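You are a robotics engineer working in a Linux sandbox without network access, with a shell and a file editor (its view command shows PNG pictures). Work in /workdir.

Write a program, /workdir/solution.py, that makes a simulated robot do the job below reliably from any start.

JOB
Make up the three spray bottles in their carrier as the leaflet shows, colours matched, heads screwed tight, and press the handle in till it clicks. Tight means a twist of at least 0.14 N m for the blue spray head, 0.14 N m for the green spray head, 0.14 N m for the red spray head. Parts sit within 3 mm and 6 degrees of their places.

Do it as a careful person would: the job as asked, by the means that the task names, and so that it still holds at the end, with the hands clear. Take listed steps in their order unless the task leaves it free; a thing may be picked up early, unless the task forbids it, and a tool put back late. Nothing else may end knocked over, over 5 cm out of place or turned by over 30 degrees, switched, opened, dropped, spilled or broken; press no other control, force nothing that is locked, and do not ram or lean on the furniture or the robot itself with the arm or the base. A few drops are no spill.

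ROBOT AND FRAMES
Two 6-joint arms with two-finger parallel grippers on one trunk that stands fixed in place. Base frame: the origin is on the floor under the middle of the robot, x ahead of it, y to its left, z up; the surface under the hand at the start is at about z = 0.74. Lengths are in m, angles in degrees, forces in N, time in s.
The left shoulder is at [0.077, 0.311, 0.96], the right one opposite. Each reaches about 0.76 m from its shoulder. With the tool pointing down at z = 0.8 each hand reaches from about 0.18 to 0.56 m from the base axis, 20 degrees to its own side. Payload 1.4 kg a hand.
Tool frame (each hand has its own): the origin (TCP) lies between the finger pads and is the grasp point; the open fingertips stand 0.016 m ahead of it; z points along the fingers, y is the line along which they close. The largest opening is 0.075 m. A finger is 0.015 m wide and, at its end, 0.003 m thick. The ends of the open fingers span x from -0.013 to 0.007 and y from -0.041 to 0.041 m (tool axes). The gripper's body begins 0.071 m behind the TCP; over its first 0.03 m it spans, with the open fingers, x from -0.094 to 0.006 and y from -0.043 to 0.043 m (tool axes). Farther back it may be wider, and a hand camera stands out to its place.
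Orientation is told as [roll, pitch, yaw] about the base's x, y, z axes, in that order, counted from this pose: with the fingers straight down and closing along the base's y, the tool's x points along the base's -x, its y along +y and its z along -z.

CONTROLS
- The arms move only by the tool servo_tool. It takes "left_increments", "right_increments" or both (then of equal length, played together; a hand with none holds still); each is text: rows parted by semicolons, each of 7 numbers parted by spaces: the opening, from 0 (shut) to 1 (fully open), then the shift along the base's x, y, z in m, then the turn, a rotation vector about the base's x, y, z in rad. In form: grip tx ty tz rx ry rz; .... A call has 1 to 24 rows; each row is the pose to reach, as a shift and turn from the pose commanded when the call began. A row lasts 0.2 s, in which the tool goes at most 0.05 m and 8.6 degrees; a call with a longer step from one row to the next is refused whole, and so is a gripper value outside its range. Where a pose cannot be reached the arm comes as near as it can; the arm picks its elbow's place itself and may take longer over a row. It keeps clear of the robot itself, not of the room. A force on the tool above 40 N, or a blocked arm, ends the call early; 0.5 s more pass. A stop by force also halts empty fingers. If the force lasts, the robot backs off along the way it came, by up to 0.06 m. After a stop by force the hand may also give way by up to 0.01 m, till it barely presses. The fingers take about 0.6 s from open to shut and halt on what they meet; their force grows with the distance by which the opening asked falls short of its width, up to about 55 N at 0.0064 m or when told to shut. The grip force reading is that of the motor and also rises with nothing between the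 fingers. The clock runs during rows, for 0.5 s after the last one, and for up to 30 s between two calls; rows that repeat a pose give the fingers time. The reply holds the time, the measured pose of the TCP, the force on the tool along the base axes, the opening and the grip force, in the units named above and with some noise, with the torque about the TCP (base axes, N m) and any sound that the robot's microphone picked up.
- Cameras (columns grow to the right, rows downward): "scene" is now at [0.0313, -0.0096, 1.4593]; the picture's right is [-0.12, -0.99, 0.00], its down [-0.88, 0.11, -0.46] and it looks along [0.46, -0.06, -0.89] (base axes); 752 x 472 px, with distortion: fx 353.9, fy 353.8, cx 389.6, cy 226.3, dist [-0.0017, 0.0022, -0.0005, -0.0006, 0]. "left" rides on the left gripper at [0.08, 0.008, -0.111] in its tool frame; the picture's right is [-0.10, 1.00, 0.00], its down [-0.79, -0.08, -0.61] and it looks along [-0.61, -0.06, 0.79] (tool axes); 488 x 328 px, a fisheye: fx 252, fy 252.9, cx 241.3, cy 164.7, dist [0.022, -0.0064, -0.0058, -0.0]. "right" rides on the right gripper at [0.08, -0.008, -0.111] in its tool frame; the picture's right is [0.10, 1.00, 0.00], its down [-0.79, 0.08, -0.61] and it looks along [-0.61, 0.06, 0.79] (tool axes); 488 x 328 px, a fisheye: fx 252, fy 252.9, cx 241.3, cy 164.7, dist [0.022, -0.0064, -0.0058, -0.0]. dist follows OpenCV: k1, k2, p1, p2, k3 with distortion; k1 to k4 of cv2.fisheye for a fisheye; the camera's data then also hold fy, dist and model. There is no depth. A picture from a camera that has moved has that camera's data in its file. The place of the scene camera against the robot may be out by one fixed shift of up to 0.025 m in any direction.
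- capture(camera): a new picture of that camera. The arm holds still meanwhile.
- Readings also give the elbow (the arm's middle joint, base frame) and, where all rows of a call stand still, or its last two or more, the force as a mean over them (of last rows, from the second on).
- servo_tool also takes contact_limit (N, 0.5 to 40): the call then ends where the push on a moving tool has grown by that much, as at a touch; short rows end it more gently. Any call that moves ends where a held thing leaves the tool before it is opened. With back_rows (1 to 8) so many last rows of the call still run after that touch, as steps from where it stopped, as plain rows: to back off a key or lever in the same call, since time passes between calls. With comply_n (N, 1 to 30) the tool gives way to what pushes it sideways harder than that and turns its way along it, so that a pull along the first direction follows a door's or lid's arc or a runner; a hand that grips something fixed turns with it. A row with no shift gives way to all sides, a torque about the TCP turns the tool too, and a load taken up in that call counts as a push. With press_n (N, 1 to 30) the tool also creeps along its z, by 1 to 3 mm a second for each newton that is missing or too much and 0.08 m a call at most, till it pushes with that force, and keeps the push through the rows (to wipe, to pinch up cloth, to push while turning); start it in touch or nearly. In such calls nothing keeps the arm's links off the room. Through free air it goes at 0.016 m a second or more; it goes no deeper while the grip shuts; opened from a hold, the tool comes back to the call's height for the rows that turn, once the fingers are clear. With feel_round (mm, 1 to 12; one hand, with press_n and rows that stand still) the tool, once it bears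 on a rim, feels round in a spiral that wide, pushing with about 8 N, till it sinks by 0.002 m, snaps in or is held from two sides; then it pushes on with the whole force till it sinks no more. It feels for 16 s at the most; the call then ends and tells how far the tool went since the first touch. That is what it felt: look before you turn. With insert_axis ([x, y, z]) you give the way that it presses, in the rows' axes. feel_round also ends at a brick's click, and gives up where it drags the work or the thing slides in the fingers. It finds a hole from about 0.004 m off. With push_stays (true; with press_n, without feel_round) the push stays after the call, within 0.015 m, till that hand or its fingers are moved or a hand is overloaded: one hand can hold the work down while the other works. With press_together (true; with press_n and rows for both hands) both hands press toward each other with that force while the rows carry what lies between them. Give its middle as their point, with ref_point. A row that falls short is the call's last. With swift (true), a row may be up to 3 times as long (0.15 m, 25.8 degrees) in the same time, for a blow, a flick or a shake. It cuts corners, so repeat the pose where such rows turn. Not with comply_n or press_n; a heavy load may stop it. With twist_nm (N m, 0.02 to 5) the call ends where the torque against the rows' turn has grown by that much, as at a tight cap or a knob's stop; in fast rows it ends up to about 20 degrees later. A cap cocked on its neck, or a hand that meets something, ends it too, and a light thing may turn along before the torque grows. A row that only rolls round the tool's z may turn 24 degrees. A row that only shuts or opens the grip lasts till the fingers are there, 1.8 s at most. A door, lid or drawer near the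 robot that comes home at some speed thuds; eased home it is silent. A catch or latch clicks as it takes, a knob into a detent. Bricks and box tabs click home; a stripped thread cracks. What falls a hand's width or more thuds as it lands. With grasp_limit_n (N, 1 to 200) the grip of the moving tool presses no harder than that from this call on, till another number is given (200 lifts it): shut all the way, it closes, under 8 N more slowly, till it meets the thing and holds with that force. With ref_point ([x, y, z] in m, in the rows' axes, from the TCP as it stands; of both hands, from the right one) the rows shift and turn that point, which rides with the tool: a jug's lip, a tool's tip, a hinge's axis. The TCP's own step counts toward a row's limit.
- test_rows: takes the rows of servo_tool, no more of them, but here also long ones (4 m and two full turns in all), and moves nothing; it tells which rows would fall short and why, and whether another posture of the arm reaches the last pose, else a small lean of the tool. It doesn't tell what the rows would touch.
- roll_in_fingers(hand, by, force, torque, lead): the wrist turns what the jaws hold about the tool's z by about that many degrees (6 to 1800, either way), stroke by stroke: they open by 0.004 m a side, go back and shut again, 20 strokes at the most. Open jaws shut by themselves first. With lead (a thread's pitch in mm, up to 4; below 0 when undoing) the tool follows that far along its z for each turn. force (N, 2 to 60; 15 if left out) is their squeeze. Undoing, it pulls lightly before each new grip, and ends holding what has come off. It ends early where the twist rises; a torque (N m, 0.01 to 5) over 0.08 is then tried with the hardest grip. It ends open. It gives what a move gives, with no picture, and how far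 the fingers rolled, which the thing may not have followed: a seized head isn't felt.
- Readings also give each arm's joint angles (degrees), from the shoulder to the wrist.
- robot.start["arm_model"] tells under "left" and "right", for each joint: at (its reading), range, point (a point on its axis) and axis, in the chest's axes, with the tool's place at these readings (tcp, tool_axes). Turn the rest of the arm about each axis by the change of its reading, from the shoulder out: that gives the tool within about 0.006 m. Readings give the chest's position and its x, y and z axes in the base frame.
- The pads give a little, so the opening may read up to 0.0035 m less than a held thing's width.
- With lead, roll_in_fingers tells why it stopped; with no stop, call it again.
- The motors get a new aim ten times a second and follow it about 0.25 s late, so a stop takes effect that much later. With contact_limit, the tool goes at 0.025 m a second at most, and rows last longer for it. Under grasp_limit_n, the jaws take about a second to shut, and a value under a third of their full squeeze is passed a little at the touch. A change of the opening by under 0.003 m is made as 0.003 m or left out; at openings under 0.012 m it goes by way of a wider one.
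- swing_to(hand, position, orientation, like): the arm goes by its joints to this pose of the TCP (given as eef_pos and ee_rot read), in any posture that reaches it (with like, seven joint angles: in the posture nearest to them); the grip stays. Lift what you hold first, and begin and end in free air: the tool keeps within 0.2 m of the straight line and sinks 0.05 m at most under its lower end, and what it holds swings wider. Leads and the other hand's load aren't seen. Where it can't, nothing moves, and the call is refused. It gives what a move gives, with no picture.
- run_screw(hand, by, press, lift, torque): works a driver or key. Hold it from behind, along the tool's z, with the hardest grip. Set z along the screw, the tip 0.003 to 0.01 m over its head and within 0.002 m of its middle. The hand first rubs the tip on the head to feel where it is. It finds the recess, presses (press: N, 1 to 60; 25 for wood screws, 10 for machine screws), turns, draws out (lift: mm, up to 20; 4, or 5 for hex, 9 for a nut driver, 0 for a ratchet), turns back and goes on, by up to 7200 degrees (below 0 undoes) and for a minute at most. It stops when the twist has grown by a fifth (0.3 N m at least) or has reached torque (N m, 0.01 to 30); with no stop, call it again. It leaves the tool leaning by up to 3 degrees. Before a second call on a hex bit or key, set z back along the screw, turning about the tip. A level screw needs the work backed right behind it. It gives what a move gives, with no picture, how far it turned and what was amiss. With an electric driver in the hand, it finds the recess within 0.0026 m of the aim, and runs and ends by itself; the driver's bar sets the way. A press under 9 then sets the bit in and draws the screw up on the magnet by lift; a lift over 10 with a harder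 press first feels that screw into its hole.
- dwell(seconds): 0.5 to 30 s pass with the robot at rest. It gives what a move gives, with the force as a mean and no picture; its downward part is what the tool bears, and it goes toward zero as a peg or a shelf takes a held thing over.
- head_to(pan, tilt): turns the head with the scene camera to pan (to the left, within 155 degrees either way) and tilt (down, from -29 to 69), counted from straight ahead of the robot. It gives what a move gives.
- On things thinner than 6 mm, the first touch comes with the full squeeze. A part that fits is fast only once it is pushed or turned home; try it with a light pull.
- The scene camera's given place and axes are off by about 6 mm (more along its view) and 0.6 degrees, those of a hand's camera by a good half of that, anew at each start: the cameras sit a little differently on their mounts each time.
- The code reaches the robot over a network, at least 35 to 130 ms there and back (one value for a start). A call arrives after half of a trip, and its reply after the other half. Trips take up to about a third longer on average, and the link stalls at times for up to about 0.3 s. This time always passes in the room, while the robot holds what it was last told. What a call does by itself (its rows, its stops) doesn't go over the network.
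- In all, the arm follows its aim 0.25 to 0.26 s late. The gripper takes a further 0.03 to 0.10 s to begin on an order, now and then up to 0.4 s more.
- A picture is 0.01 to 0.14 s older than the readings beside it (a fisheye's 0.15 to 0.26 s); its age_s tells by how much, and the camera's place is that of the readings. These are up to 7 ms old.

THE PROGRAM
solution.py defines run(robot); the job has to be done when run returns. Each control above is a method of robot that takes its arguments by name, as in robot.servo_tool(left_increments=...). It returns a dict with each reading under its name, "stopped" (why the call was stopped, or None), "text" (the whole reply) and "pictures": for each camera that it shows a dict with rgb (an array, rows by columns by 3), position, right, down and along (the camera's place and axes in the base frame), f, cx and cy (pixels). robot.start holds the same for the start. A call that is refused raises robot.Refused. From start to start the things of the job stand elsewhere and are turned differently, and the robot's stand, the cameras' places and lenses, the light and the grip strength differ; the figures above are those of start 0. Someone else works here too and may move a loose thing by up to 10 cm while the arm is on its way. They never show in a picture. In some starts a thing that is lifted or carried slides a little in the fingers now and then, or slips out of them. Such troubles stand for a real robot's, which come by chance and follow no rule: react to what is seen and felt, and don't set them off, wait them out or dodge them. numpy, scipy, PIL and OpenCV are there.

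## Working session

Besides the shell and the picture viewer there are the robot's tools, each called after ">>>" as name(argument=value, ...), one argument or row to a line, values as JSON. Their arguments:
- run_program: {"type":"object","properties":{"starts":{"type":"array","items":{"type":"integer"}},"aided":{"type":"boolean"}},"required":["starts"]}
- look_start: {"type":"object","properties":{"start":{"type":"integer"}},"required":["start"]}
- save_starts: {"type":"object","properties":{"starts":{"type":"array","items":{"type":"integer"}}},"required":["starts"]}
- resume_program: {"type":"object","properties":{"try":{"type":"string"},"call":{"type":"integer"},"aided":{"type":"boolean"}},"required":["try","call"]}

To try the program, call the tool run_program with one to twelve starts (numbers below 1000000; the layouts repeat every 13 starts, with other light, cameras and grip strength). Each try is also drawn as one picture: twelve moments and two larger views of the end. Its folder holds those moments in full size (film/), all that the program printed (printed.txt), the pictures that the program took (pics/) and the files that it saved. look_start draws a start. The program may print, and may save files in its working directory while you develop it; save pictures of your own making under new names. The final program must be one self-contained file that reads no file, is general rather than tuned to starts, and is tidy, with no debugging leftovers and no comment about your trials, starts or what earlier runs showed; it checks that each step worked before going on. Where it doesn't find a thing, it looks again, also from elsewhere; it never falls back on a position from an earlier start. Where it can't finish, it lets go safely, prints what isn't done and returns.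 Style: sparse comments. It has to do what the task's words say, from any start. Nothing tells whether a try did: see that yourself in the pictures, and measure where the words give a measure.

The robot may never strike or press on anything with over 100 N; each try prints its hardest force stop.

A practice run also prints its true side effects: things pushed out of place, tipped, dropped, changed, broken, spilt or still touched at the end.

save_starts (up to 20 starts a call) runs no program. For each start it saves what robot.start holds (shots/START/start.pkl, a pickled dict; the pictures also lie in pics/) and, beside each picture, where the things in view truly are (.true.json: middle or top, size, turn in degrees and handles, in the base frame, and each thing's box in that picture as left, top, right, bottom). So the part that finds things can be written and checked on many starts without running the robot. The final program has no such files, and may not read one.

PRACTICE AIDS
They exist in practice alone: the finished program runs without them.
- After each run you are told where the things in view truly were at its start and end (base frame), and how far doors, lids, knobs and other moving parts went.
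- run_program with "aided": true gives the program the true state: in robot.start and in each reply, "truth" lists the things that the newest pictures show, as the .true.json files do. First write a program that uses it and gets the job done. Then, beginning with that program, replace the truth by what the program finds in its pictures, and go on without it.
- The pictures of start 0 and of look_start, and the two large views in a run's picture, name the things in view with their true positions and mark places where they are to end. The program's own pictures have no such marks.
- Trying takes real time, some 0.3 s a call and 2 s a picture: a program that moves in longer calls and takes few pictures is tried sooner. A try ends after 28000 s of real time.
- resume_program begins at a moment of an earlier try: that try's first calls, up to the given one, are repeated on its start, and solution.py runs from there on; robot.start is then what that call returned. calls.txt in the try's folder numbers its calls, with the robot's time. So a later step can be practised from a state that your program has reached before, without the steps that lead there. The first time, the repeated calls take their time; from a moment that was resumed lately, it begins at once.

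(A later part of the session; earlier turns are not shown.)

>>> run_program(
  starts=[61,74,69,64,60,62,63,65,66,67,68,71],
  aided=true,
)

```text
start 61: the program ran to its end; ended at 1898 s after 887 calls; force stops 0; side effects: none; picture: runs/049_start61/film.png
truly, at the start (base frame, m): bottle carrier middle [0.546, -0.034, 0.769], turned -45.0 degrees; blue spray bottle middle [0.38, 0.344, 0.815], turned -130.0 degrees; blue neck ring middle [0.269, 0.133, 0.754], turned -173.0 degrees; dip tube middle [0.405, 0.263, 0.822], turned -45.0 degrees; green spray bottle middle [0.293, 0.235, 0.815], turned -149.0 degrees; green neck ring middle [0.391, 0.018, 0.754], turned 12.0 degrees; dip tube middle [0.447, 0.22, 0.822], turned -45.0 degrees; red spray bottle middle [0.374, 0.125, 0.815], turned 87.0 degrees; red neck ring middle [0.43, 0.079, 0.754], turned 52.0 degrees; dip tube middle [0.489, 0.178, 0.822], turned -45.0 degrees; blue spray head middle [0.788, -0.276, 0.768], turned 51.0 degrees; green spray head middle [0.573, -0.239, 0.763], turned 117.0 degrees; red spray head middle [0.69, -0.25, 0.791], turned 45.0 degrees; carrying handle middle [0.776, -0.115, 0.864], turned -45.0 degrees; storage label middle [0.313, 0.419, 0.815], turned -45.0 degrees; label feeder middle [0.331, 0.437, 0.777], turned -45.0 degrees
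truly, at the end (base frame, m): bottle carrier middle [0.426, 0.009, 0.769], turned -47.0 degrees; blue spray bottle middle [0.469, 0.048, 0.82], turned -125.0 degrees; blue neck ring middle [0.468, 0.048, 0.864], turned 131.0 degrees; green spray bottle middle [0.371, 0.025, 0.82], turned 55.0 degrees; green neck ring middle [0.37, 0.025, 0.864], turned -130.0 degrees; dip tube middle [0.469, 0.048, 0.833], turned -68.0 degrees; red spray bottle middle [0.439, -0.047, 0.82], turned -49.0 degrees; red neck ring middle [0.439, -0.047, 0.864], turned -87.0 degrees; blue spray head middle [0.827, -0.303, 0.76], turned 34.0 degrees; green spray head middle [0.36, 0.028, 0.905], turned -17.0 degrees; red spray head middle [0.441, -0.058, 0.905], turned 103.0 degrees; carrying handle middle [0.776, -0.115, 0.864], turned -45.0 degrees; storage label middle [0.313, 0.419, 0.815], turned -45.0 degrees; washing soda box middle [0.249, 0.553, 0.758], turned 48.0 degrees; label feeder middle [0.331, 0.437, 0.777], turned -45.0 degrees; brown carton right top flap middle [0.13, 0.512, 0.744], turned to -0.0 degrees (shut 90.0, open 0.0)
truly, parts that move: brown carton right top flap turns from 90 (shut) to 0 (open) degrees: -0 at the start, -0 to -0 on the way, -0 at the end
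Trying again: the right hand did not get hold of the blue head.
Trying again: the blue head is out of reach.
Left for later: the blue head is out of reach.
Trying again: the right hand did not get hold of the blue head.
Trying again: the blue head is out of reach.
Left for later: the blue head is out of reach.
Trying again: the blue head is out of reach.
Left for later: the blue head is out of reach.
Trying again: the blue head is out of reach.
Left for later: the blue head is out of reach.
Trying again: the blue head is out of reach.
Stopped: the blue head is out of reach.
Not done: the blue head is not in its place; the handle is not in its place.
887 calls, t 1898, real 3468, cpu 198

start 74: the program ran to its end; ended at 2106 s after 976 calls; force stops 0; side effects: none; picture: runs/049_start74/film.png
truly, at the start (base frame, m): bottle carrier middle [0.546, -0.034, 0.769], turned -45.0 degrees; blue spray bottle middle [0.38, 0.344, 0.815], turned -130.0 degrees; blue neck ring middle [0.269, 0.133, 0.754], turned -173.0 degrees; dip tube middle [0.405, 0.263, 0.822], turned -45.0 degrees; green spray bottle middle [0.293, 0.235, 0.815], turned -149.0 degrees; green neck ring middle [0.391, 0.018, 0.754], turned 12.0 degrees; dip tube middle [0.447, 0.22, 0.822], turned -45.0 degrees; red spray bottle middle [0.374, 0.125, 0.815], turned 87.0 degrees; red neck ring middle [0.43, 0.079, 0.754], turned 52.0 degrees; dip tube middle [0.489, 0.178, 0.822], turned -45.0 degrees; green spray head middle [0.573, -0.239, 0.763], turned 117.0 degrees; red spray head middle [0.69, -0.25, 0.791], turned 45.0 degrees; carrying handle middle [0.776, -0.115, 0.864], turned -45.0 degrees; tube stand middle [0.447, 0.221, 0.771], turned -45.0 degrees;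 storage label middle [0.313, 0.419, 0.815], turned -45.0 degrees; label feeder middle [0.331, 0.437, 0.777], turned -45.0 degrees
truly, at the end (base frame, m): bottle carrier middle [0.421, -0.002, 0.769], turned -56.0 degrees; blue spray bottle middle [0.47, 0.031, 0.82], turned 134.0 degrees; blue neck ring middle [0.469, 0.031, 0.864], turned 20.0 degrees; green spray bottle middle [0.369, 0.024, 0.82], turned 83.0 degrees; green neck ring middle [0.37, 0.024, 0.864], turned -62.0 degrees; red spray bottle middle [0.425, -0.059, 0.82], turned -73.0 degrees; red neck ring middle [0.424, -0.06, 0.864], turned -74.0 degrees; blue spray head middle [0.479, 0.038, 0.905], turned -146.0 degrees; green spray head middle [0.359, 0.029, 0.905], turned -26.0 degrees; red spray head middle [0.425, -0.07, 0.905], turned 94.0 degrees; carrying handle middle [0.421, -0.002, 0.87], turned -56.0 degrees; storage label middle [0.313, 0.419, 0.815], turned -45.0 degrees; washing soda box middle [0.249, 0.553, 0.758], turned 48.0 degrees; label feeder middle [0.331, 0.437, 0.777], turned -45.0 degrees; brown carton back top flap middle [0.108, 0.539, 0.751], turned to 0.0 degrees (shut 90.0, open 0.0); liner box middle [0.189, 0.613, 0.76], turned 43.0 degrees
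truly, parts that move: brown carton back top flap turns from 90 (shut) to 0 (open) degrees: 0 at the start, 0 to 0 on the way, 0 at the end; brown carton right top flap turns from 90 (shut) to 0 (open) degrees: -0 at the start, -0 to -0 on the way, -0 at the end
Trying again: the blue bottle does not go in.
Done.
976 calls, t 2106, real 4173, cpu 166

start 69: the program ran to its end; ended at 1923 s after 902 calls; force stops 0; side effects: none; picture: runs/049_start69/film.png
truly, at the start (base frame, m): bottle carrier middle [0.558, -0.026, 0.769], turned -46.0 degrees; blue spray bottle middle [0.377, 0.151, 0.815], turned 44.0 degrees; blue neck ring middle [0.22, 0.16, 0.754], turned 14.0 degrees; dip tube middle [0.42, 0.272, 0.822], turned -46.0 degrees; green spray bottle middle [0.314, 0.277, 0.815], turned -28.0 degrees; green neck ring middle [0.405, 0.017, 0.754], turned -44.0 degrees; dip tube middle [0.462, 0.229, 0.822], turned -46.0 degrees; red spray bottle middle [0.469, 0.105, 0.815], turned -161.0 degrees; red neck ring middle [0.31, 0.034, 0.754], turned -80.0 degrees; dip tube middle [0.504, 0.186, 0.822], turned -46.0 degrees; blue spray head middle [0.702, -0.064, 0.763], turned -136.0 degrees; green spray head middle [0.597, -0.194, 0.763], turned -129.0 degrees; red spray head middle [0.665, -0.301, 0.763], turned -83.0 degrees; carrying handle middle [0.787, -0.11, 0.864], turned -46.0 degrees; storage label middle [0.313, 0.419, 0.815], turned -45.0 degrees; label feeder middle [0.331, 0.437, 0.777], turned -45.0 degrees
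truly, at the end (base frame, m): bottle carrier middle [0.404, 0.05, 0.769], turned -56.0 degrees; blue spray bottle middle [0.452, 0.082, 0.82], turned -103.0 degrees; blue neck ring middle [0.453, 0.083, 0.864], turned 167.0 degrees; green spray bottle middle [0.353, 0.075, 0.82], turned -28.0 degrees; green neck ring middle [0.352, 0.075, 0.864], turned -5.0 degrees; red spray bottle middle [0.409, -0.007, 0.82], turned -125.0 degrees; red neck ring middle [0.409, -0.007, 0.864], turned -79.0 degrees; blue spray head middle [0.461, 0.089, 0.905], turned -145.0 degrees; green spray head middle [0.343, 0.08, 0.905], turned -25.0 degrees; red spray head middle [0.41, -0.018, 0.905], turned 95.0 degrees; carrying handle middle [0.404, 0.05, 0.87], turned -56.0 degrees; storage label middle [0.313, 0.419, 0.815], turned -45.0 degrees; washing soda box middle [0.249, 0.553, 0.758], turned 48.0 degrees; label feeder middle [0.331, 0.437, 0.777], turned -45.0 degrees; liner box middle [0.189, 0.613, 0.76], turned 43.0 degrees; brown carton back top flap middle [0.108, 0.539, 0.751], turned to 0.0 degrees (shut 90.0, open 0.0)
truly, parts that move: brown carton right top flap turns from 90 (shut) to 0 (open) degrees: -0 at the start, -0 to -0 on the way, -0 at the end; brown carton back top flap turns from 90 (shut) to 0 (open) degrees: 0 at the start, 0 to 0 on the way, 0 at the end; brown carton back wall turns from 90 (shut) to 0 (open) degrees: 178 at the start, 178 to 178 on the way, 178 at the end
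Done.
902 calls, t 1923, real 3917, cpu 134

start 64: the program ran to its end; ended at 5291 s after 2784 calls; force stops 0; side effects: spray tube0 on the floor; spray tube1 on the floor; spray head green on the floor; spray ring red on the floor; picture: runs/049_start64/film.png
truly, at the start (base frame, m): bottle carrier middle [0.512, -0.11, 0.769], turned -90.0 degrees; blue spray bottle middle [0.507, 0.143, 0.815], turned 0.0 degrees; blue neck ring middle [0.421, 0.244, 0.754], turned -99.0 degrees; dip tube middle [0.622, 0.2, 0.822], turned -90.0 degrees; green spray bottle middle [0.492, 0.246, 0.815], turned -161.0 degrees; green neck ring middle [0.369, -0.11, 0.754], turned 179.0 degrees; dip tube middle [0.622, 0.14, 0.822], turned -90.0 degrees; red spray bottle middle [0.471, 0.047, 0.815], turned 87.0 degrees; red neck ring middle [0.582, 0.295, 0.751], turned 39.0 degrees; dip tube middle [0.622, 0.08, 0.822], turned -90.0 degrees; blue spray head middle [0.395, -0.438, 0.763], turned -124.0 degrees; green spray head middle [0.384, -0.325, 0.763], turned 93.0 degrees; red spray head middle [0.501, -0.284, 0.771], turned 58.0 degrees; carrying handle middle [0.617, -0.33, 0.864], turned -90.0 degrees; drying rack middle [0.472, -0.365, 0.759], turned -90.0 degrees; tube stand middle [0.622, 0.14, 0.771], turned -90.0 degrees
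truly, at the end (base frame, m): bottle carrier middle [0.538, 0.108, 0.845], turned 69.0 degrees; blue spray bottle middle [0.489, 0.178, 0.799], turned -109.0 degrees; blue neck ring middle [0.448, 0.195, 0.79], turned 37.0 degrees; dip tube middle [0.444, -0.062, 0.008], turned 3.0 degrees; green spray bottle middle [0.41, 0.055, 0.774], turned 57.0 degrees; green neck ring middle [0.365, 0.084, 0.772], turned 58.0 degrees; dip tube middle [0.005, 0.339, 0.008], turned 74.0 degrees; red spray bottle middle [0.153, 0.136, 0.071], turned 44.0 degrees; blue spray head middle [0.417, 0.219, 0.779], turned -117.0 degrees; green spray head middle [0.268, 0.226, 0.014], turned -148.0 degrees; red spray head middle [0.561, -0.05, 0.763], turned -103.0 degrees; carrying handle middle [0.617, -0.33, 0.864], turned -90.0 degrees; brown carton right bottom flap middle [0.434, 0.57, 0.744], turned to -0.0 degrees (shut 90.0, open 0.0); brown carton back bottom flap middle [0.43, 0.605, 0.751], turned to 0.0 degrees (shut 90.0, open 0.0); drying rack middle [0.472, -0.365, 0.759], turned -90.0 degrees; brown carton right wall middle [0.519, 0.57, 0.744], turned to 2.0 degrees (shut 90.0, open 0.0)
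truly, parts that move: brown carton right bottom flap turns from 90 (shut) to 0 (open) degrees: -0 at the start, -0 to -0 on the way, -0 at the end; brown carton back bottom flap turns from 90 (shut) to 0 (open) degrees: 0 at the start, 0 to 0 on the way, 0 at the end; brown carton right wall turns from 90 (shut) to 0 (open) degrees: 2 at the start, 2 to 2 on the way, 2 at the end
measured one.
Trying again: the dip tube 3 is not seen where it should be.
Left for later: the green bottle is not seen where it should be.
Trying again: the dip tube 3 does not go in.
Trying again: the dip tube 3 does not go in.
Trying again: the dip tube 3 does not go in.
Trying again: the dip tube 3 does not go in.
Trying again: the dip tube 3 does not go in.
Trying again: the dip tube 3 does not go in.
Trying again: the blue head does not go in.
Trying again: the green bottle is not seen where it should be.
Trying again: the left arm is held up.
Trying again: the left arm is held up.
Trying again: the green bottle is not seen where it should be.
Trying again: the left arm is held up.
Trying again: the left arm is held up.
Trying again: the carrier is not seen in its place.
Left for later: the carrier is not seen in its place.
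Trying again: the red bottle is not seen where it should be.
Trying again: the carrier is not seen in its place.
Trying again: the carrier is not seen in its place.
Trying again: the carrier is not seen in its place.
Trying again: the carrier is not seen in its place.
Trying again: the carrier is not seen in its place.
Trying again: the carrier is not seen in its place.
Left for later: the carrier is not seen in its place.
Trying again: the green head is not where it was.
Trying again: the carrier is not seen in its place.
Trying again: the carrier is not seen in its place.
Trying again: the carrier is not seen in its place.
Trying again: the carrier is not seen in its place.
Trying again: the carrier is not seen in its place.
Trying again: the carrier is not seen in its place.
Left for later: the carrier is not seen in its place.
Trying again: the red head is out of reach.
Trying again: the carrier is not seen in its place.
Trying again: the carrier is not seen in its place.
Trying again: the carrier is not seen in its place.
Left for later: the carrier is not seen in its place.
Trying again: the green head is not where it was.
Trying again: the carrier is not seen in its place.
Trying again: the carrier is not seen in its place.
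Trying again: the carrier is not seen in its place.
Trying again: the carrier is not seen in its place.
Trying again: the carrier is not seen in its place.
Trying again: the carrier is not seen in its place.
Stopped: the carrier is not seen in its place.
Not done: the red head is not in its place; the green head is not in its place; the handle is not in its place.
2784 calls, t 5291, real 15646, cpu 352

start 60: the program ran to its end; ended at 1958 s after 897 calls; force stops 0; side effects: none; picture: runs/049_start60/film.png
truly, at the start (base frame, m): bottle carrier middle [0.462, -0.16, 0.769], turned -90.0 degrees; blue spray bottle middle [0.474, 0.085, 0.815], turned -75.0 degrees; blue neck ring middle [0.384, 0.185, 0.754], turned -60.0 degrees; dip tube middle [0.572, 0.15, 0.822], turned -90.0 degrees; green spray bottle middle [0.492, 0.169, 0.815], turned -124.0 degrees; green neck ring middle [0.328, -0.075, 0.754], turned -178.0 degrees; dip tube middle [0.572, 0.09, 0.822], turned -90.0 degrees; red spray bottle middle [0.457, 0.01, 0.815], turned 0.0 degrees; red neck ring middle [0.325, 0.088, 0.754], turned -178.0 degrees; dip tube middle [0.572, 0.03, 0.822], turned -90.0 degrees; blue spray head middle [0.356, -0.566, 0.758], turned -34.0 degrees; green spray head middle [0.377, -0.346, 0.767], turned 106.0 degrees; red spray head middle [0.522, -0.492, 0.763], turned 13.0 degrees; carrying handle middle [0.567, -0.38, 0.864], turned -90.0 degrees; brown carton right bottom flap middle [0.384, 0.52, 0.744], turned to -0.0 degrees (shut 90.0, open 0.0); brown carton back bottom flap middle [0.38, 0.555, 0.751], turned to 0.0 degrees (shut 90.0, open 0.0)
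truly, at the end (base frame, m): bottle carrier middle [0.462, -0.16, 0.769], turned -90.0 degrees; blue spray bottle middle [0.52, -0.159, 0.82], turned 153.0 degrees; blue neck ring middle [0.52, -0.159, 0.864], turned 171.0 degrees; green spray bottle middle [0.433, -0.11, 0.82], turned -93.0 degrees; green neck ring middle [0.434, -0.111, 0.864], turned -37.0 degrees; red spray bottle middle [0.434, -0.21, 0.82], turned 65.0 degrees; red neck ring middle [0.433, -0.21, 0.864], turned -118.0 degrees; blue spray head middle [0.531, -0.159, 0.905], turned -179.0 degrees; green spray head middle [0.428, -0.101, 0.905], turned -59.0 degrees; red spray head middle [0.428, -0.22, 0.905], turned 61.0 degrees; carrying handle middle [0.462, -0.16, 0.87], turned -90.0 degrees; brown carton back bottom flap middle [0.38, 0.555, 0.751], turned to 0.0 degrees (shut 90.0, open 0.0); brown carton right bottom flap middle [0.384, 0.52, 0.744], turned to -0.0 degrees (shut 90.0, open 0.0); drying rack middle [0.422, -0.415, 0.759], turned -90.0 degrees; brown carton right wall middle [0.469, 0.52, 0.744], turned to 2.0 degrees (shut 90.0, open 0.0); brown carton back wall middle [0.469, 0.555, 0.751], turned to 178.0 degrees (shut 90.0, open 0.0)
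truly, parts that move: brown carton right bottom flap turns from 90 (shut) to 0 (open) degrees: -0 at the start, -0 to -0 on the way, -0 at the end; brown carton back bottom flap turns from 90 (shut) to 0 (open) degrees: 0 at the start, 0 to 0 on the way, 0 at the end; brown carton back wall turns from 90 (shut) to 0 (open) degrees: 178 at the start, 178 to 178 on the way, 178 at the end; brown carton right wall turns from 90 (shut) to 0 (open) degrees: 2 at the start, 2 to 2 on the way, 2 at the end
Trying again: the left arm stopped on its way: stopped in row 11 (left hand): the held thing left the tool; the commanded pose is now the measured one.
Done.
897 calls, t 1958, real 4029, cpu 156

start 62: the program ran to its end; ended at 1985 s after 939 calls; force stops 0; side effects: none; picture: runs/049_start62/film.png
truly, at the start (base frame, m): bottle carrier middle [0.433, -0.149, 0.769], turned -13.0 degrees; blue spray bottle middle [0.595, 0.188, 0.815], turned -59.0 degrees; blue neck ring middle [0.592, 0.115, 0.754], turned -18.0 degrees; dip tube middle [0.513, 0.143, 0.822], turned -92.0 degrees; green spray bottle middle [0.431, 0.165, 0.815], turned -8.0 degrees; green neck ring middle [0.255, -0.023, 0.754], turned 68.0 degrees; dip tube middle [0.511, 0.083, 0.822], turned -92.0 degrees; red spray bottle middle [0.439, 0.02, 0.815], turned -173.0 degrees; red neck ring middle [0.364, 0.018, 0.754], turned 2.0 degrees; dip tube middle [0.508, 0.023, 0.822], turned -92.0 degrees; blue spray head middle [0.412, -0.513, 0.763], turned -104.0 degrees; green spray head middle [0.5, -0.475, 0.763], turned -172.0 degrees; red spray head middle [0.394, -0.393, 0.767], turned -89.0 degrees; carrying handle middle [0.489, -0.386, 0.864], turned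 -92.0 degrees; brown carton right bottom flap middle [0.284, 0.52, 0.744], turned to -0.0 degrees (shut 90.0, open 0.0); brown carton back bottom flap middle [0.28, 0.555, 0.751], turned to 0.0 degrees (shut 90.0, open 0.0)
truly, at the end (base frame, m): bottle carrier middle [0.433, -0.149, 0.769], turned -14.0 degrees; blue spray bottle middle [0.447, -0.092, 0.82], turned -62.0 degrees; blue neck ring middle [0.447, -0.092, 0.864], turned -2.0 degrees; green spray bottle middle [0.377, -0.165, 0.82], turned 100.0 degrees; green neck ring middle [0.378, -0.164, 0.864], turned 35.0 degrees; red spray bottle middle [0.476, -0.189, 0.82], turned 81.0 degrees; red neck ring middle [0.476, -0.189, 0.864], turned 90.0 degrees; blue spray head middle [0.449, -0.081, 0.905], turned -103.0 degrees; green spray head middle [0.367, -0.168, 0.905], turned 17.0 degrees; red spray head middle [0.484, -0.197, 0.905], turned 137.0 degrees; carrying handle middle [0.433, -0.149, 0.87], turned -14.0 degrees; brown carton back bottom flap middle [0.28, 0.555, 0.751], turned to 0.0 degrees (shut 90.0, open 0.0); brown carton right bottom flap middle [0.284, 0.52, 0.744], turned to -0.0 degrees (shut 90.0, open 0.0); drying rack middle [0.343, -0.416, 0.759], turned -92.0 degrees; brown carton right wall middle [0.369, 0.52, 0.744], turned to 2.0 degrees (shut 90.0, open 0.0); brown carton back wall middle [0.369, 0.555, 0.751], turned to 178.0 degrees (shut 90.0, open 0.0)
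truly, parts that move: brown carton right bottom flap turns from 90 (shut) to 0 (open) degrees: -0 at the start, -0 to -0 on the way, -0 at the end; brown carton back bottom flap turns from 90 (shut) to 0 (open) degrees: 0 at the start, 0 to 0 on the way, 0 at the end; brown carton right wall turns from 90 (shut) to 0 (open) degrees: 2 at the start, 2 to 2 on the way, 2 at the end; brown carton back wall turns from 90 (shut) to 0 (open) degrees: 178 at the start, 178 to 178 on the way, 178 at the end
Trying again: the right hand did not get hold of the dip tube 1.
Trying again: the blue head does not go in.
Done.
939 calls, t 1985, real 4181, cpu 163

start 63: the program ran to its end; ended at 1929 s after 862 calls; force stops 0; side effects: none; picture: runs/049_start63/film.png
truly, at the start (base frame, m): bottle carrier middle [0.462, -0.06, 0.769], turned -90.0 degrees; blue spray bottle middle [0.392, 0.201, 0.815], turned -172.0 degrees; blue neck ring middle [0.332, 0.277, 0.754], turned 6.0 degrees; dip tube middle [0.572, 0.25, 0.822], turned -90.0 degrees; green spray bottle middle [0.477, 0.248, 0.815], turned -119.0 degrees; green neck ring middle [0.372, 0.072, 0.754], turned -89.0 degrees; dip tube middle [0.572, 0.19, 0.822], turned -90.0 degrees; red spray bottle middle [0.457, 0.11, 0.815], turned 0.0 degrees; red neck ring middle [0.539, 0.322, 0.754], turned 166.0 degrees; dip tube middle [0.572, 0.13, 0.822], turned -90.0 degrees; blue spray head middle [0.51, -0.437, 0.763], turned 140.0 degrees; green spray head middle [0.454, -0.199, 0.765], turned 71.0 degrees; red spray head middle [0.341, -0.337, 0.764], turned 24.0 degrees; carrying handle middle [0.567, -0.28, 0.864], turned -90.0 degrees; drying rack middle [0.422, -0.315,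 0.759], turned -90.0 degrees; tube stand middle [0.572, 0.19, 0.771], turned -90.0 degrees
truly, at the end (base frame, m): bottle carrier middle [0.462, -0.06, 0.769], turned -90.0 degrees; blue spray bottle middle [0.52, -0.059, 0.82], turned 31.0 degrees; blue neck ring middle [0.519, -0.06, 0.864], turned -58.0 degrees; green spray bottle middle [0.433, -0.009, 0.82], turned 154.0 degrees; green neck ring middle [0.434, -0.01, 0.864], turned -145.0 degrees; red spray bottle middle [0.434, -0.109, 0.82], turned 12.0 degrees; red neck ring middle [0.434, -0.109, 0.864], turned -54.0 degrees; blue spray head middle [0.531, -0.059, 0.905], turned -179.0 degrees; green spray head middle [0.427, 0.001, 0.905], turned -59.0 degrees; red spray head middle [0.428, -0.119, 0.905], turned 60.0 degrees; carrying handle middle [0.462, -0.06, 0.87], turned -90.0 degrees; brown carton right bottom flap middle [0.384, 0.62, 0.744], turned to -0.0 degrees (shut 90.0, open 0.0); brown carton back bottom flap middle [0.38, 0.655, 0.751], turned to 0.0 degrees (shut 90.0, open 0.0); drying rack middle [0.422, -0.315, 0.759], turned -90.0 degrees; brown carton right wall middle [0.469, 0.62, 0.744], turned to 2.0 degrees (shut 90.0, open 0.0); brown carton back wall middle [0.469, 0.655, 0.751], turned to 178.0 degrees (shut 90.0, open 0.0)
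truly, parts that move: brown carton right bottom flap turns from 90 (shut) to 0 (open) degrees: -0 at the start, -0 to -0 on the way, -0 at the end; brown carton back bottom flap turns from 90 (shut) to 0 (open) degrees: 0 at the start, 0 to 0 on the way, 0 at the end; brown carton right wall turns from 90 (shut) to 0 (open) degrees: 2 at the start, 2 to 2 on the way, 2 at the end; brown carton back wall turns from 90 (shut) to 0 (open) degrees: 178 at the start, 178 to 178 on the way, 178 at the end
Done.
862 calls, t 1929, real 3912, cpu 159

start 65: the program ran to its end; ended at 1700 s after 812 calls; force stops 0; side effects: none; picture: runs/049_start65/film.png
truly, at the start (base frame, m): bottle carrier middle [0.358, -0.072, 0.769], turned -1.0 degrees; blue spray bottle middle [0.436, 0.234, 0.815], turned 29.0 degrees; blue neck ring middle [0.386, 0.336, 0.752], turned -22.0 degrees; dip tube middle [0.522, 0.25, 0.823], turned -90.0 degrees; green spray bottle middle [0.462, 0.326, 0.815], turned 34.0 degrees; green neck ring middle [0.623, 0.241, 0.754], turned 153.0 degrees; dip tube middle [0.522, 0.19, 0.822], turned -90.0 degrees; red spray bottle middle [0.437, 0.11, 0.815], turned -91.0 degrees; red neck ring middle [0.322, 0.192, 0.754], turned -90.0 degrees; dip tube middle [0.522, 0.13, 0.822], turned -90.0 degrees; blue spray head middle [0.333, -0.5, 0.754], turned 170.0 degrees; green spray head middle [0.517, 0.005, 0.763], turned 120.0 degrees; red spray head middle [0.434, -0.447, 0.763], turned -98.0 degrees; carrying handle middle [0.517, -0.28, 0.864], turned -90.0 degrees; brown carton right bottom flap middle [0.334, 0.62, 0.744], turned to -0.0 degrees (shut 90.0, open 0.0); drying rack middle [0.372, -0.315, 0.759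], turned -90.0 degrees
truly, at the end (base frame, m): bottle carrier middle [0.358, -0.072, 0.769], turned -1.0 degrees; blue spray bottle middle [0.36, -0.013, 0.82], turned -117.0 degrees; blue neck ring middle [0.361, -0.013, 0.864], turned -174.0 degrees; green spray bottle middle [0.308, -0.1, 0.82], turned -97.0 degrees; green neck ring middle [0.309, -0.101, 0.864], turned -67.0 degrees; red spray bottle middle [0.409, -0.102, 0.82], turned -17.0 degrees; red neck ring middle [0.409, -0.101, 0.864], turned 73.0 degrees; blue spray head middle [0.36, -0.002, 0.905], turned -91.0 degrees; green spray head middle [0.299, -0.105, 0.905], turned 29.0 degrees; red spray head middle [0.418, -0.108, 0.905], turned 148.0 degrees; carrying handle middle [0.358, -0.072, 0.87], turned -1.0 degrees; brown carton right bottom flap middle [0.334, 0.62, 0.744], turned to -0.0 degrees (shut 90.0, open 0.0); brown carton back bottom flap middle [0.33, 0.655, 0.751], turned to 0.0 degrees (shut 90.0, open 0.0); drying rack middle [0.372, -0.315, 0.759], turned -90.0 degrees; brown carton right wall middle [0.419, 0.62, 0.744], turned to 2.0 degrees (shut 90.0, open 0.0); brown carton back wall middle [0.419, 0.655, 0.751], turned to 178.0 degrees (shut 90.0, open 0.0)
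truly, parts that move: brown carton right bottom flap turns from 90 (shut) to 0 (open) degrees: -0 at the start, -0 to -0 on the way, -0 at the end; brown carton back bottom flap turns from 90 (shut) to 0 (open) degrees: 0 at the start, 0 to 0 on the way, 0 at the end; brown carton right wall turns from 90 (shut) to 0 (open) degrees: 2 at the start, 2 to 2 on the way, 2 at the end; brown carton back wall turns from 90 (shut) to 0 (open) degrees: 178 at the start, 178 to 178 on the way, 178 at the end
Done.
812 calls, t 1700, real 3533, cpu 142

start 66: the program ran to its end; ended at 1778 s after 828 calls; force stops 0; side effects: none; picture: runs/049_start66/film.png
truly, at the start (base frame, m): bottle carrier middle [0.413, -0.015, 0.769], turned 11.0 degrees; blue spray bottle middle [0.402, 0.226, 0.815], turned -111.0 degrees; blue neck ring middle [0.349, 0.367, 0.753], turned 149.0 degrees; dip tube middle [0.581, 0.281, 0.822], turned -90.0 degrees; green spray bottle middle [0.507, 0.35, 0.815], turned -136.0 degrees; green neck ring middle [0.329, 0.179, 0.754], turned -89.0 degrees; dip tube middle [0.581, 0.221, 0.822], turned -90.0 degrees; red spray bottle middle [0.466, 0.142, 0.815], turned 0.0 degrees; red neck ring middle [0.383, 0.3, 0.754], turned -92.0 degrees; dip tube middle [0.58, 0.161, 0.822], turned -90.0 degrees; blue spray head middle [0.411, -0.404, 0.766], turned -91.0 degrees; green spray head middle [0.469, -0.178, 0.766], turned 49.0 degrees; red spray head middle [0.506, -0.368, 0.763], turned -111.0 degrees; carrying handle middle [0.573, -0.249, 0.864], turned -90.0 degrees; drying rack middle [0.428, -0.283, 0.759], turned -90.0 degrees; brown carton right bottom flap middle [0.384, 0.67, 0.744], turned to -0.0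 degrees (shut 90.0, open 0.0)
truly, at the end (base frame, m): bottle carrier middle [0.413, -0.014, 0.769], turned 11.0 degrees; blue spray bottle middle [0.401, 0.043, 0.82], turned -126.0 degrees; blue neck ring middle [0.401, 0.043, 0.864], turned 68.0 degrees; green spray bottle middle [0.37, -0.053, 0.82], turned 119.0 degrees; green neck ring middle [0.37, -0.053, 0.864], turned 144.0 degrees; red spray bottle middle [0.469, -0.033, 0.82], turned 108.0 degrees; red neck ring middle [0.469, -0.033, 0.864], turned -161.0 degrees; blue spray head middle [0.399, 0.054, 0.905], turned -78.0 degrees; green spray head middle [0.362, -0.061, 0.905], turned 42.0 degrees; red spray head middle [0.479, -0.037, 0.905], turned 161.0 degrees; carrying handle middle [0.413, -0.014, 0.87], turned -168.0 degrees; brown carton right bottom flap middle [0.384, 0.67, 0.744], turned to -0.0 degrees (shut 90.0, open 0.0); brown carton back bottom flap middle [0.38, 0.705, 0.751], turned to 0.0 degrees (shut 90.0, open 0.0); drying rack middle [0.428, -0.283, 0.759], turned -90.0 degrees; brown carton right wall middle [0.469, 0.67, 0.744], turned to 2.0 degrees (shut 90.0, open 0.0)
truly, parts that move: brown carton right bottom flap turns from 90 (shut) to 0 (open) degrees: -0 at the start, -0 to -0 on the way, -0 at the end; brown carton back bottom flap turns from 90 (shut) to 0 (open) degrees: 0 at the start, 0 to 0 on the way, 0 at the end; brown carton right wall turns from 90 (shut) to 0 (open) degrees: 2 at the start, 2 to 2 on the way, 2 at the end
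Done.
828 calls, t 1778, real 3617, cpu 123

start 67: the program ran to its end; ended at 1752 s after 802 calls; force stops 0; side effects: none; picture: runs/049_start67/film.png
truly, at the start (base frame, m): bottle carrier middle [0.394, 0.008, 0.769], turned -88.0 degrees; blue spray bottle middle [0.336, 0.415, 0.815], turned 97.0 degrees; blue neck ring middle [0.333, 0.314, 0.754], turned -27.0 degrees; dip tube middle [0.527, 0.339, 0.823], turned -90.0 degrees; green spray bottle middle [0.613, 0.348, 0.815], turned 100.0 degrees; green neck ring middle [0.346, 0.241, 0.754], turned 35.0 degrees; dip tube middle [0.528, 0.279, 0.822], turned -90.0 degrees; red spray bottle middle [0.439, 0.161, 0.815], turned -44.0 degrees; red neck ring middle [0.466, 0.429, 0.752], turned -109.0 degrees; dip tube middle [0.528, 0.219, 0.822], turned -90.0 degrees; blue spray head middle [0.416, -0.274, 0.768], turned 86.0 degrees; green spray head middle [0.37, -0.152, 0.791], turned 0.0 degrees; red spray head middle [0.353, -0.373, 0.761], turned -45.0 degrees; carrying handle middle [0.526, -0.191, 0.864], turned -90.0 degrees; drying rack middle [0.381, -0.227, 0.759], turned -90.0 degrees; brown carton right bottom flap middle [0.334, 0.72, 0.744], turned to -0.0 degrees (shut 90.0, open 0.0)
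truly, at the end (base frame, m): bottle carrier middle [0.394, 0.008, 0.769], turned -88.0 degrees; blue spray bottle middle [0.452, 0.011, 0.82], turned -21.0 degrees; blue neck ring middle [0.452, 0.01, 0.864], turned -136.0 degrees; green spray bottle middle [0.362, 0.058, 0.82], turned -64.0 degrees; green neck ring middle [0.361, 0.058, 0.864], turned 31.0 degrees; red spray bottle middle [0.366, -0.042, 0.82], turned 91.0 degrees; red neck ring middle [0.366, -0.041, 0.864], turned -88.0 degrees; blue spray head middle [0.463, 0.011, 0.905], turned -177.0 degrees; green spray head middle [0.356, 0.067, 0.905], turned -58.0 degrees; red spray head middle [0.361, -0.052, 0.905], turned 62.0 degrees; carrying handle middle [0.394, 0.008, 0.87], turned -89.0 degrees; brown carton right bottom flap middle [0.334, 0.72, 0.744], turned to -0.0 degrees (shut 90.0, open 0.0); brown carton back bottom flap middle [0.33, 0.755, 0.751], turned to 0.0 degrees (shut 90.0, open 0.0); storage label middle [0.567, 0.525, 0.815], turned -90.0 degrees; drying rack middle [0.381, -0.227, 0.759], turned -90.0 degrees; brown carton right wall middle [0.419, 0.72, 0.744], turned to 2.0 degrees (shut 90.0, open 0.0)
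truly, parts that move: brown carton right bottom flap turns from 90 (shut) to 0 (open) degrees: -0 at the start, -0 to -0 on the way, -0 at the end; brown carton back bottom flap turns from 90 (shut) to 0 (open) degrees: 0 at the start, 0 to 0 on the way, 0 at the end; brown carton right wall turns from 90 (shut) to 0 (open) degrees: 2 at the start, 2 to 2 on the way, 2 at the end; brown carton back wall turns from 90 (shut) to 0 (open) degrees: 178 at the start, 178 to 178 on the way, 178 at the end
Done.
802 calls, t 1752, real 3514, cpu 123

start 68: the program ran to its end; ended at 2147 s after 997 calls; force stops 0; side effects: none; picture: runs/049_start68/film.png
truly, at the start (base frame, m): bottle carrier middle [0.439, 0.004, 0.769], turned 98.0 degrees; blue spray bottle middle [0.407, 0.243, 0.815], turned 0.0 degrees; blue neck ring middle [0.322, 0.314, 0.754], turned -90.0 degrees; dip tube middle [0.522, 0.3, 0.822], turned -90.0 degrees; green spray bottle middle [0.381, 0.467, 0.765], turned -3.0 degrees; green neck ring middle [0.595, 0.276, 0.754], turned -166.0 degrees; dip tube middle [0.522, 0.24, 0.822], turned -90.0 degrees; red spray bottle middle [0.431, 0.47, 0.765], turned 177.0 degrees; red neck ring middle [0.322, 0.242, 0.754], turned -90.0 degrees; dip tube middle [0.522, 0.18, 0.822], turned -90.0 degrees; blue spray head middle [0.4, -0.417, 0.759], turned -118.0 degrees; green spray head middle [0.401, -0.217, 0.768], turned -47.0 degrees; red spray head middle [0.529, -0.346, 0.763], turned 95.0 degrees; carrying handle middle [0.517, -0.23, 0.864], turned -90.0 degrees; drying rack middle [0.372, -0.265, 0.759], turned -90.0 degrees; tube stand middle [0.522, 0.24, 0.771], turned -90.0 degrees
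truly, at the end (base frame, m): bottle carrier middle [0.439, 0.004, 0.769], turned 98.0 degrees; blue spray bottle middle [0.382, -0.004, 0.82], turned -79.0 degrees; blue neck ring middle [0.383, -0.003, 0.864], turned 12.0 degrees; green spray bottle middle [0.475, -0.042, 0.82], turned -105.0 degrees; green neck ring middle [0.475, -0.042, 0.864], turned -98.0 degrees; red spray bottle middle [0.461, 0.058, 0.82], turned 38.0 degrees; red neck ring middle [0.462, 0.058, 0.864], turned 128.0 degrees; blue spray head middle [0.371, -0.005, 0.905], turned 7.0 degrees; green spray head middle [0.482, -0.05, 0.905], turned 129.0 degrees; red spray head middle [0.465, 0.068, 0.905], turned -111.0 degrees; carrying handle middle [0.439, 0.004, 0.87], turned -83.0 degrees; brown carton right bottom flap middle [0.334, 0.67, 0.744], turned to -0.0 degrees (shut 90.0, open 0.0); brown carton back bottom flap middle [0.33, 0.705, 0.751], turned to 0.0 degrees (shut 90.0, open 0.0); drying rack middle [0.372, -0.265, 0.759], turned -90.0 degrees; brown carton right wall middle [0.419, 0.67, 0.744], turned to 2.0 degrees (shut 90.0, open 0.0); brown carton back wall middle [0.419, 0.705, 0.751], turned to 178.0 degrees (shut 90.0, open 0.0)
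truly, parts that move: brown carton right bottom flap turns from 90 (shut) to 0 (open) degrees: -0 at the start, -0 to -0 on the way, -0 at the end; brown carton right wall turns from 90 (shut) to 0 (open) degrees: 2 at the start, 2 to 2 on the way, 2 at the end; brown carton back bottom flap turns from 90 (shut) to 0 (open) degrees: 0 at the start, 0 to 0 on the way, 0 at the end; brown carton back wall turns from 90 (shut) to 0 (open) degrees: 178 at the start, 178 to 178 on the way, 178 at the end
Trying again: the left hand did not get hold of the red ring.
Trying again: the left arm stopped on its way: stopped in row 4 (left hand): the held thing left the tool; the commanded pose is now the measured one.
Done.
997 calls, t 2146, real 4189, cpu 189

start 71: the program ran to its end; ended at 1843 s after 865 calls; force stops 0; side effects: none; picture: runs/049_start71/film.png
truly, at the start (base frame, m): bottle carrier middle [0.404, -0.124, 0.769], turned 154.0 degrees; blue spray bottle middle [0.443, 0.102, 0.815], turned -30.0 degrees; blue neck ring middle [0.341, 0.208, 0.754], turned 91.0 degrees; dip tube middle [0.574, 0.177, 0.822], turned -92.0 degrees; green spray bottle middle [0.448, 0.338, 0.766], turned -3.0 degrees; green neck ring middle [0.371, 0.053, 0.754], turned -92.0 degrees; dip tube middle [0.572, 0.117, 0.822], turned -92.0 degrees; red spray bottle middle [0.585, -0.099, 0.815], turned 11.0 degrees; red neck ring middle [0.347, 0.118, 0.754], turned -103.0 degrees; dip tube middle [0.571, 0.057, 0.822], turned -92.0 degrees; blue spray head middle [0.411, -0.493, 0.768], turned -17.0 degrees; green spray head middle [0.48, -0.482, 0.763], turned -102.0 degrees; red spray head middle [0.392, -0.347, 0.773], turned 150.0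 degrees; carrying handle middle [0.554, -0.352, 0.864], turned -92.0 degrees; brown carton right bottom flap middle [0.334, 0.57, 0.744], turned to -0.0 degrees (shut 90.0, open 0.0); brown carton back bottom flap middle [0.33, 0.605, 0.751], turned to 0.0 degrees (shut 90.0, open 0.0)
truly, at the end (base frame, m): bottle carrier middle [0.404, -0.124, 0.769], turned 154.0 degrees; blue spray bottle middle [0.378, -0.176, 0.82], turned -149.0 degrees; blue neck ring middle [0.378, -0.175, 0.864], turned -96.0 degrees; green spray bottle middle [0.462, -0.119, 0.82], turned 86.0 degrees; green neck ring middle [0.463, -0.12, 0.864], turned -149.0 degrees; red spray bottle middle [0.372, -0.075, 0.82], turned -75.0 degrees; red neck ring middle [0.372, -0.076, 0.864], turned 42.0 degrees; blue spray head middle [0.373, -0.185, 0.905], turned 63.0 degrees; green spray head middle [0.473, -0.118, 0.905], turned -176.0 degrees; red spray head middle [0.366, -0.066, 0.905], turned -55.0 degrees; carrying handle middle [0.404, -0.124, 0.87], turned -26.0 degrees; brown carton right bottom flap middle [0.334, 0.57, 0.744], turned to -0.0 degrees (shut 90.0, open 0.0); brown carton back bottom flap middle [0.33, 0.605, 0.751], turned to 0.0 degrees (shut 90.0, open 0.0); drying rack middle [0.409, -0.383, 0.759], turned -92.0 degrees; brown carton right wall middle [0.419, 0.57, 0.744], turned to 2.0 degrees (shut 90.0, open 0.0); brown carton back wall middle [0.419, 0.605, 0.751], turned to 178.0 degrees (shut 90.0, open 0.0)
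truly, parts that move: brown carton right bottom flap turns from 90 (shut) to 0 (open) degrees: -0 at the start, -0 to -0 on the way, -0 at the end; brown carton back bottom flap turns from 90 (shut) to 0 (open) degrees: 0 at the start, 0 to 0 on the way, 0 at the end; brown carton right wall turns from 90 (shut) to 0 (open) degrees: 2 at the start, 2 to 2 on the way, 2 at the end; brown carton back wall turns from 90 (shut) to 0 (open) degrees: 178 at the start, 178 to 178 on the way, 178 at the end
Done.
865 calls, t 1843, real 3727, cpu 162
```

```bash
cd /workdir/dev; cp -r src src_049; ls; ls src; wc -l src/*; ls ../runs | tail -30
```

```text
build.sh
drops.py
dv.py
e1.py
e2.py
e3.py
e4.py
e5.py
ed.py
edit1.py
edit2.py
edit3.py
err.py
err_004_start1.pkl
err_004_start2.pkl
err_004_start3.pkl
ev.py
fr2.py
fric.py
fv.py
gn.py
kfit.py
kfit2.py
kid.py
kin0.py
l1.txt
l2.txt
lay.py
lint.py
lm.py
mk.sh
ortho.py
p1.py
q1.py
q10.py
q11.py
q12.py
q2.py
q3.py
q4.py
q5.py
q6.py
q7.py
q8.py
q9.py
rb1.pkl
rb2.pkl
resume
resume.json
resume.pkl
rs.py
sfm.py
shapefit.py
shapefit2.py
sight_028_start2.pkl
sight_028_start5.pkl
sol.py
src
src_032
src_036
src_037
src_042
src_046
src_048
src_049
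st.py
t1.py
t10.py
t11.py
t12.py
t13.py
t2.py
t3.py
t4.py
t5.py
t6.py
t7.py
t8.py
t9.py
u1.py
u2.py
u3.py
u4.py
u5.py
u6.py
u7.py
u8.py
u9.py
util.py
w1.py
w2.py
w3.py
w4.py
w5.py
w6.py
w7.py
w8.py
w9.py
why.py
why2.py
wrap.py
x1.py
x10.py
x11.py
x12.py
x13.py
x14.py
x15.py
x16.py
x17.py
x2.py
x3.py
x4.py
x5.py
x6.py
x7.py
x8.py
x9.py
x_base.py
10_geometry.py
20_shapes.py
30_arms.py
40_vision.py
50_planning.py
55_grasps.py
60_cell.py
70_survey.py
80_handling.py
90_job.py
   122 src/10_geometry.py
   173 src/20_shapes.py
   181 src/30_arms.py
   497 src/40_vision.py
   161 src/50_planning.py
   329 src/55_grasps.py
   260 src/60_cell.py
   269 src/70_survey.py
   219 src/80_handling.py
   418 src/90_job.py
  2629 total
042_start47
042_start48
042_start49
042_start50
046_start42
046_start45
046_start48
046_start51
046_start52
046_start53
046_start54
046_start55
046_start56
046_start57
046_start58
046_start59
047_start48
048_start48
049_start60
049_start61
049_start62
049_start63
049_start64
049_start65
049_start66
049_start67
049_start68
049_start69
049_start71
049_start74
```

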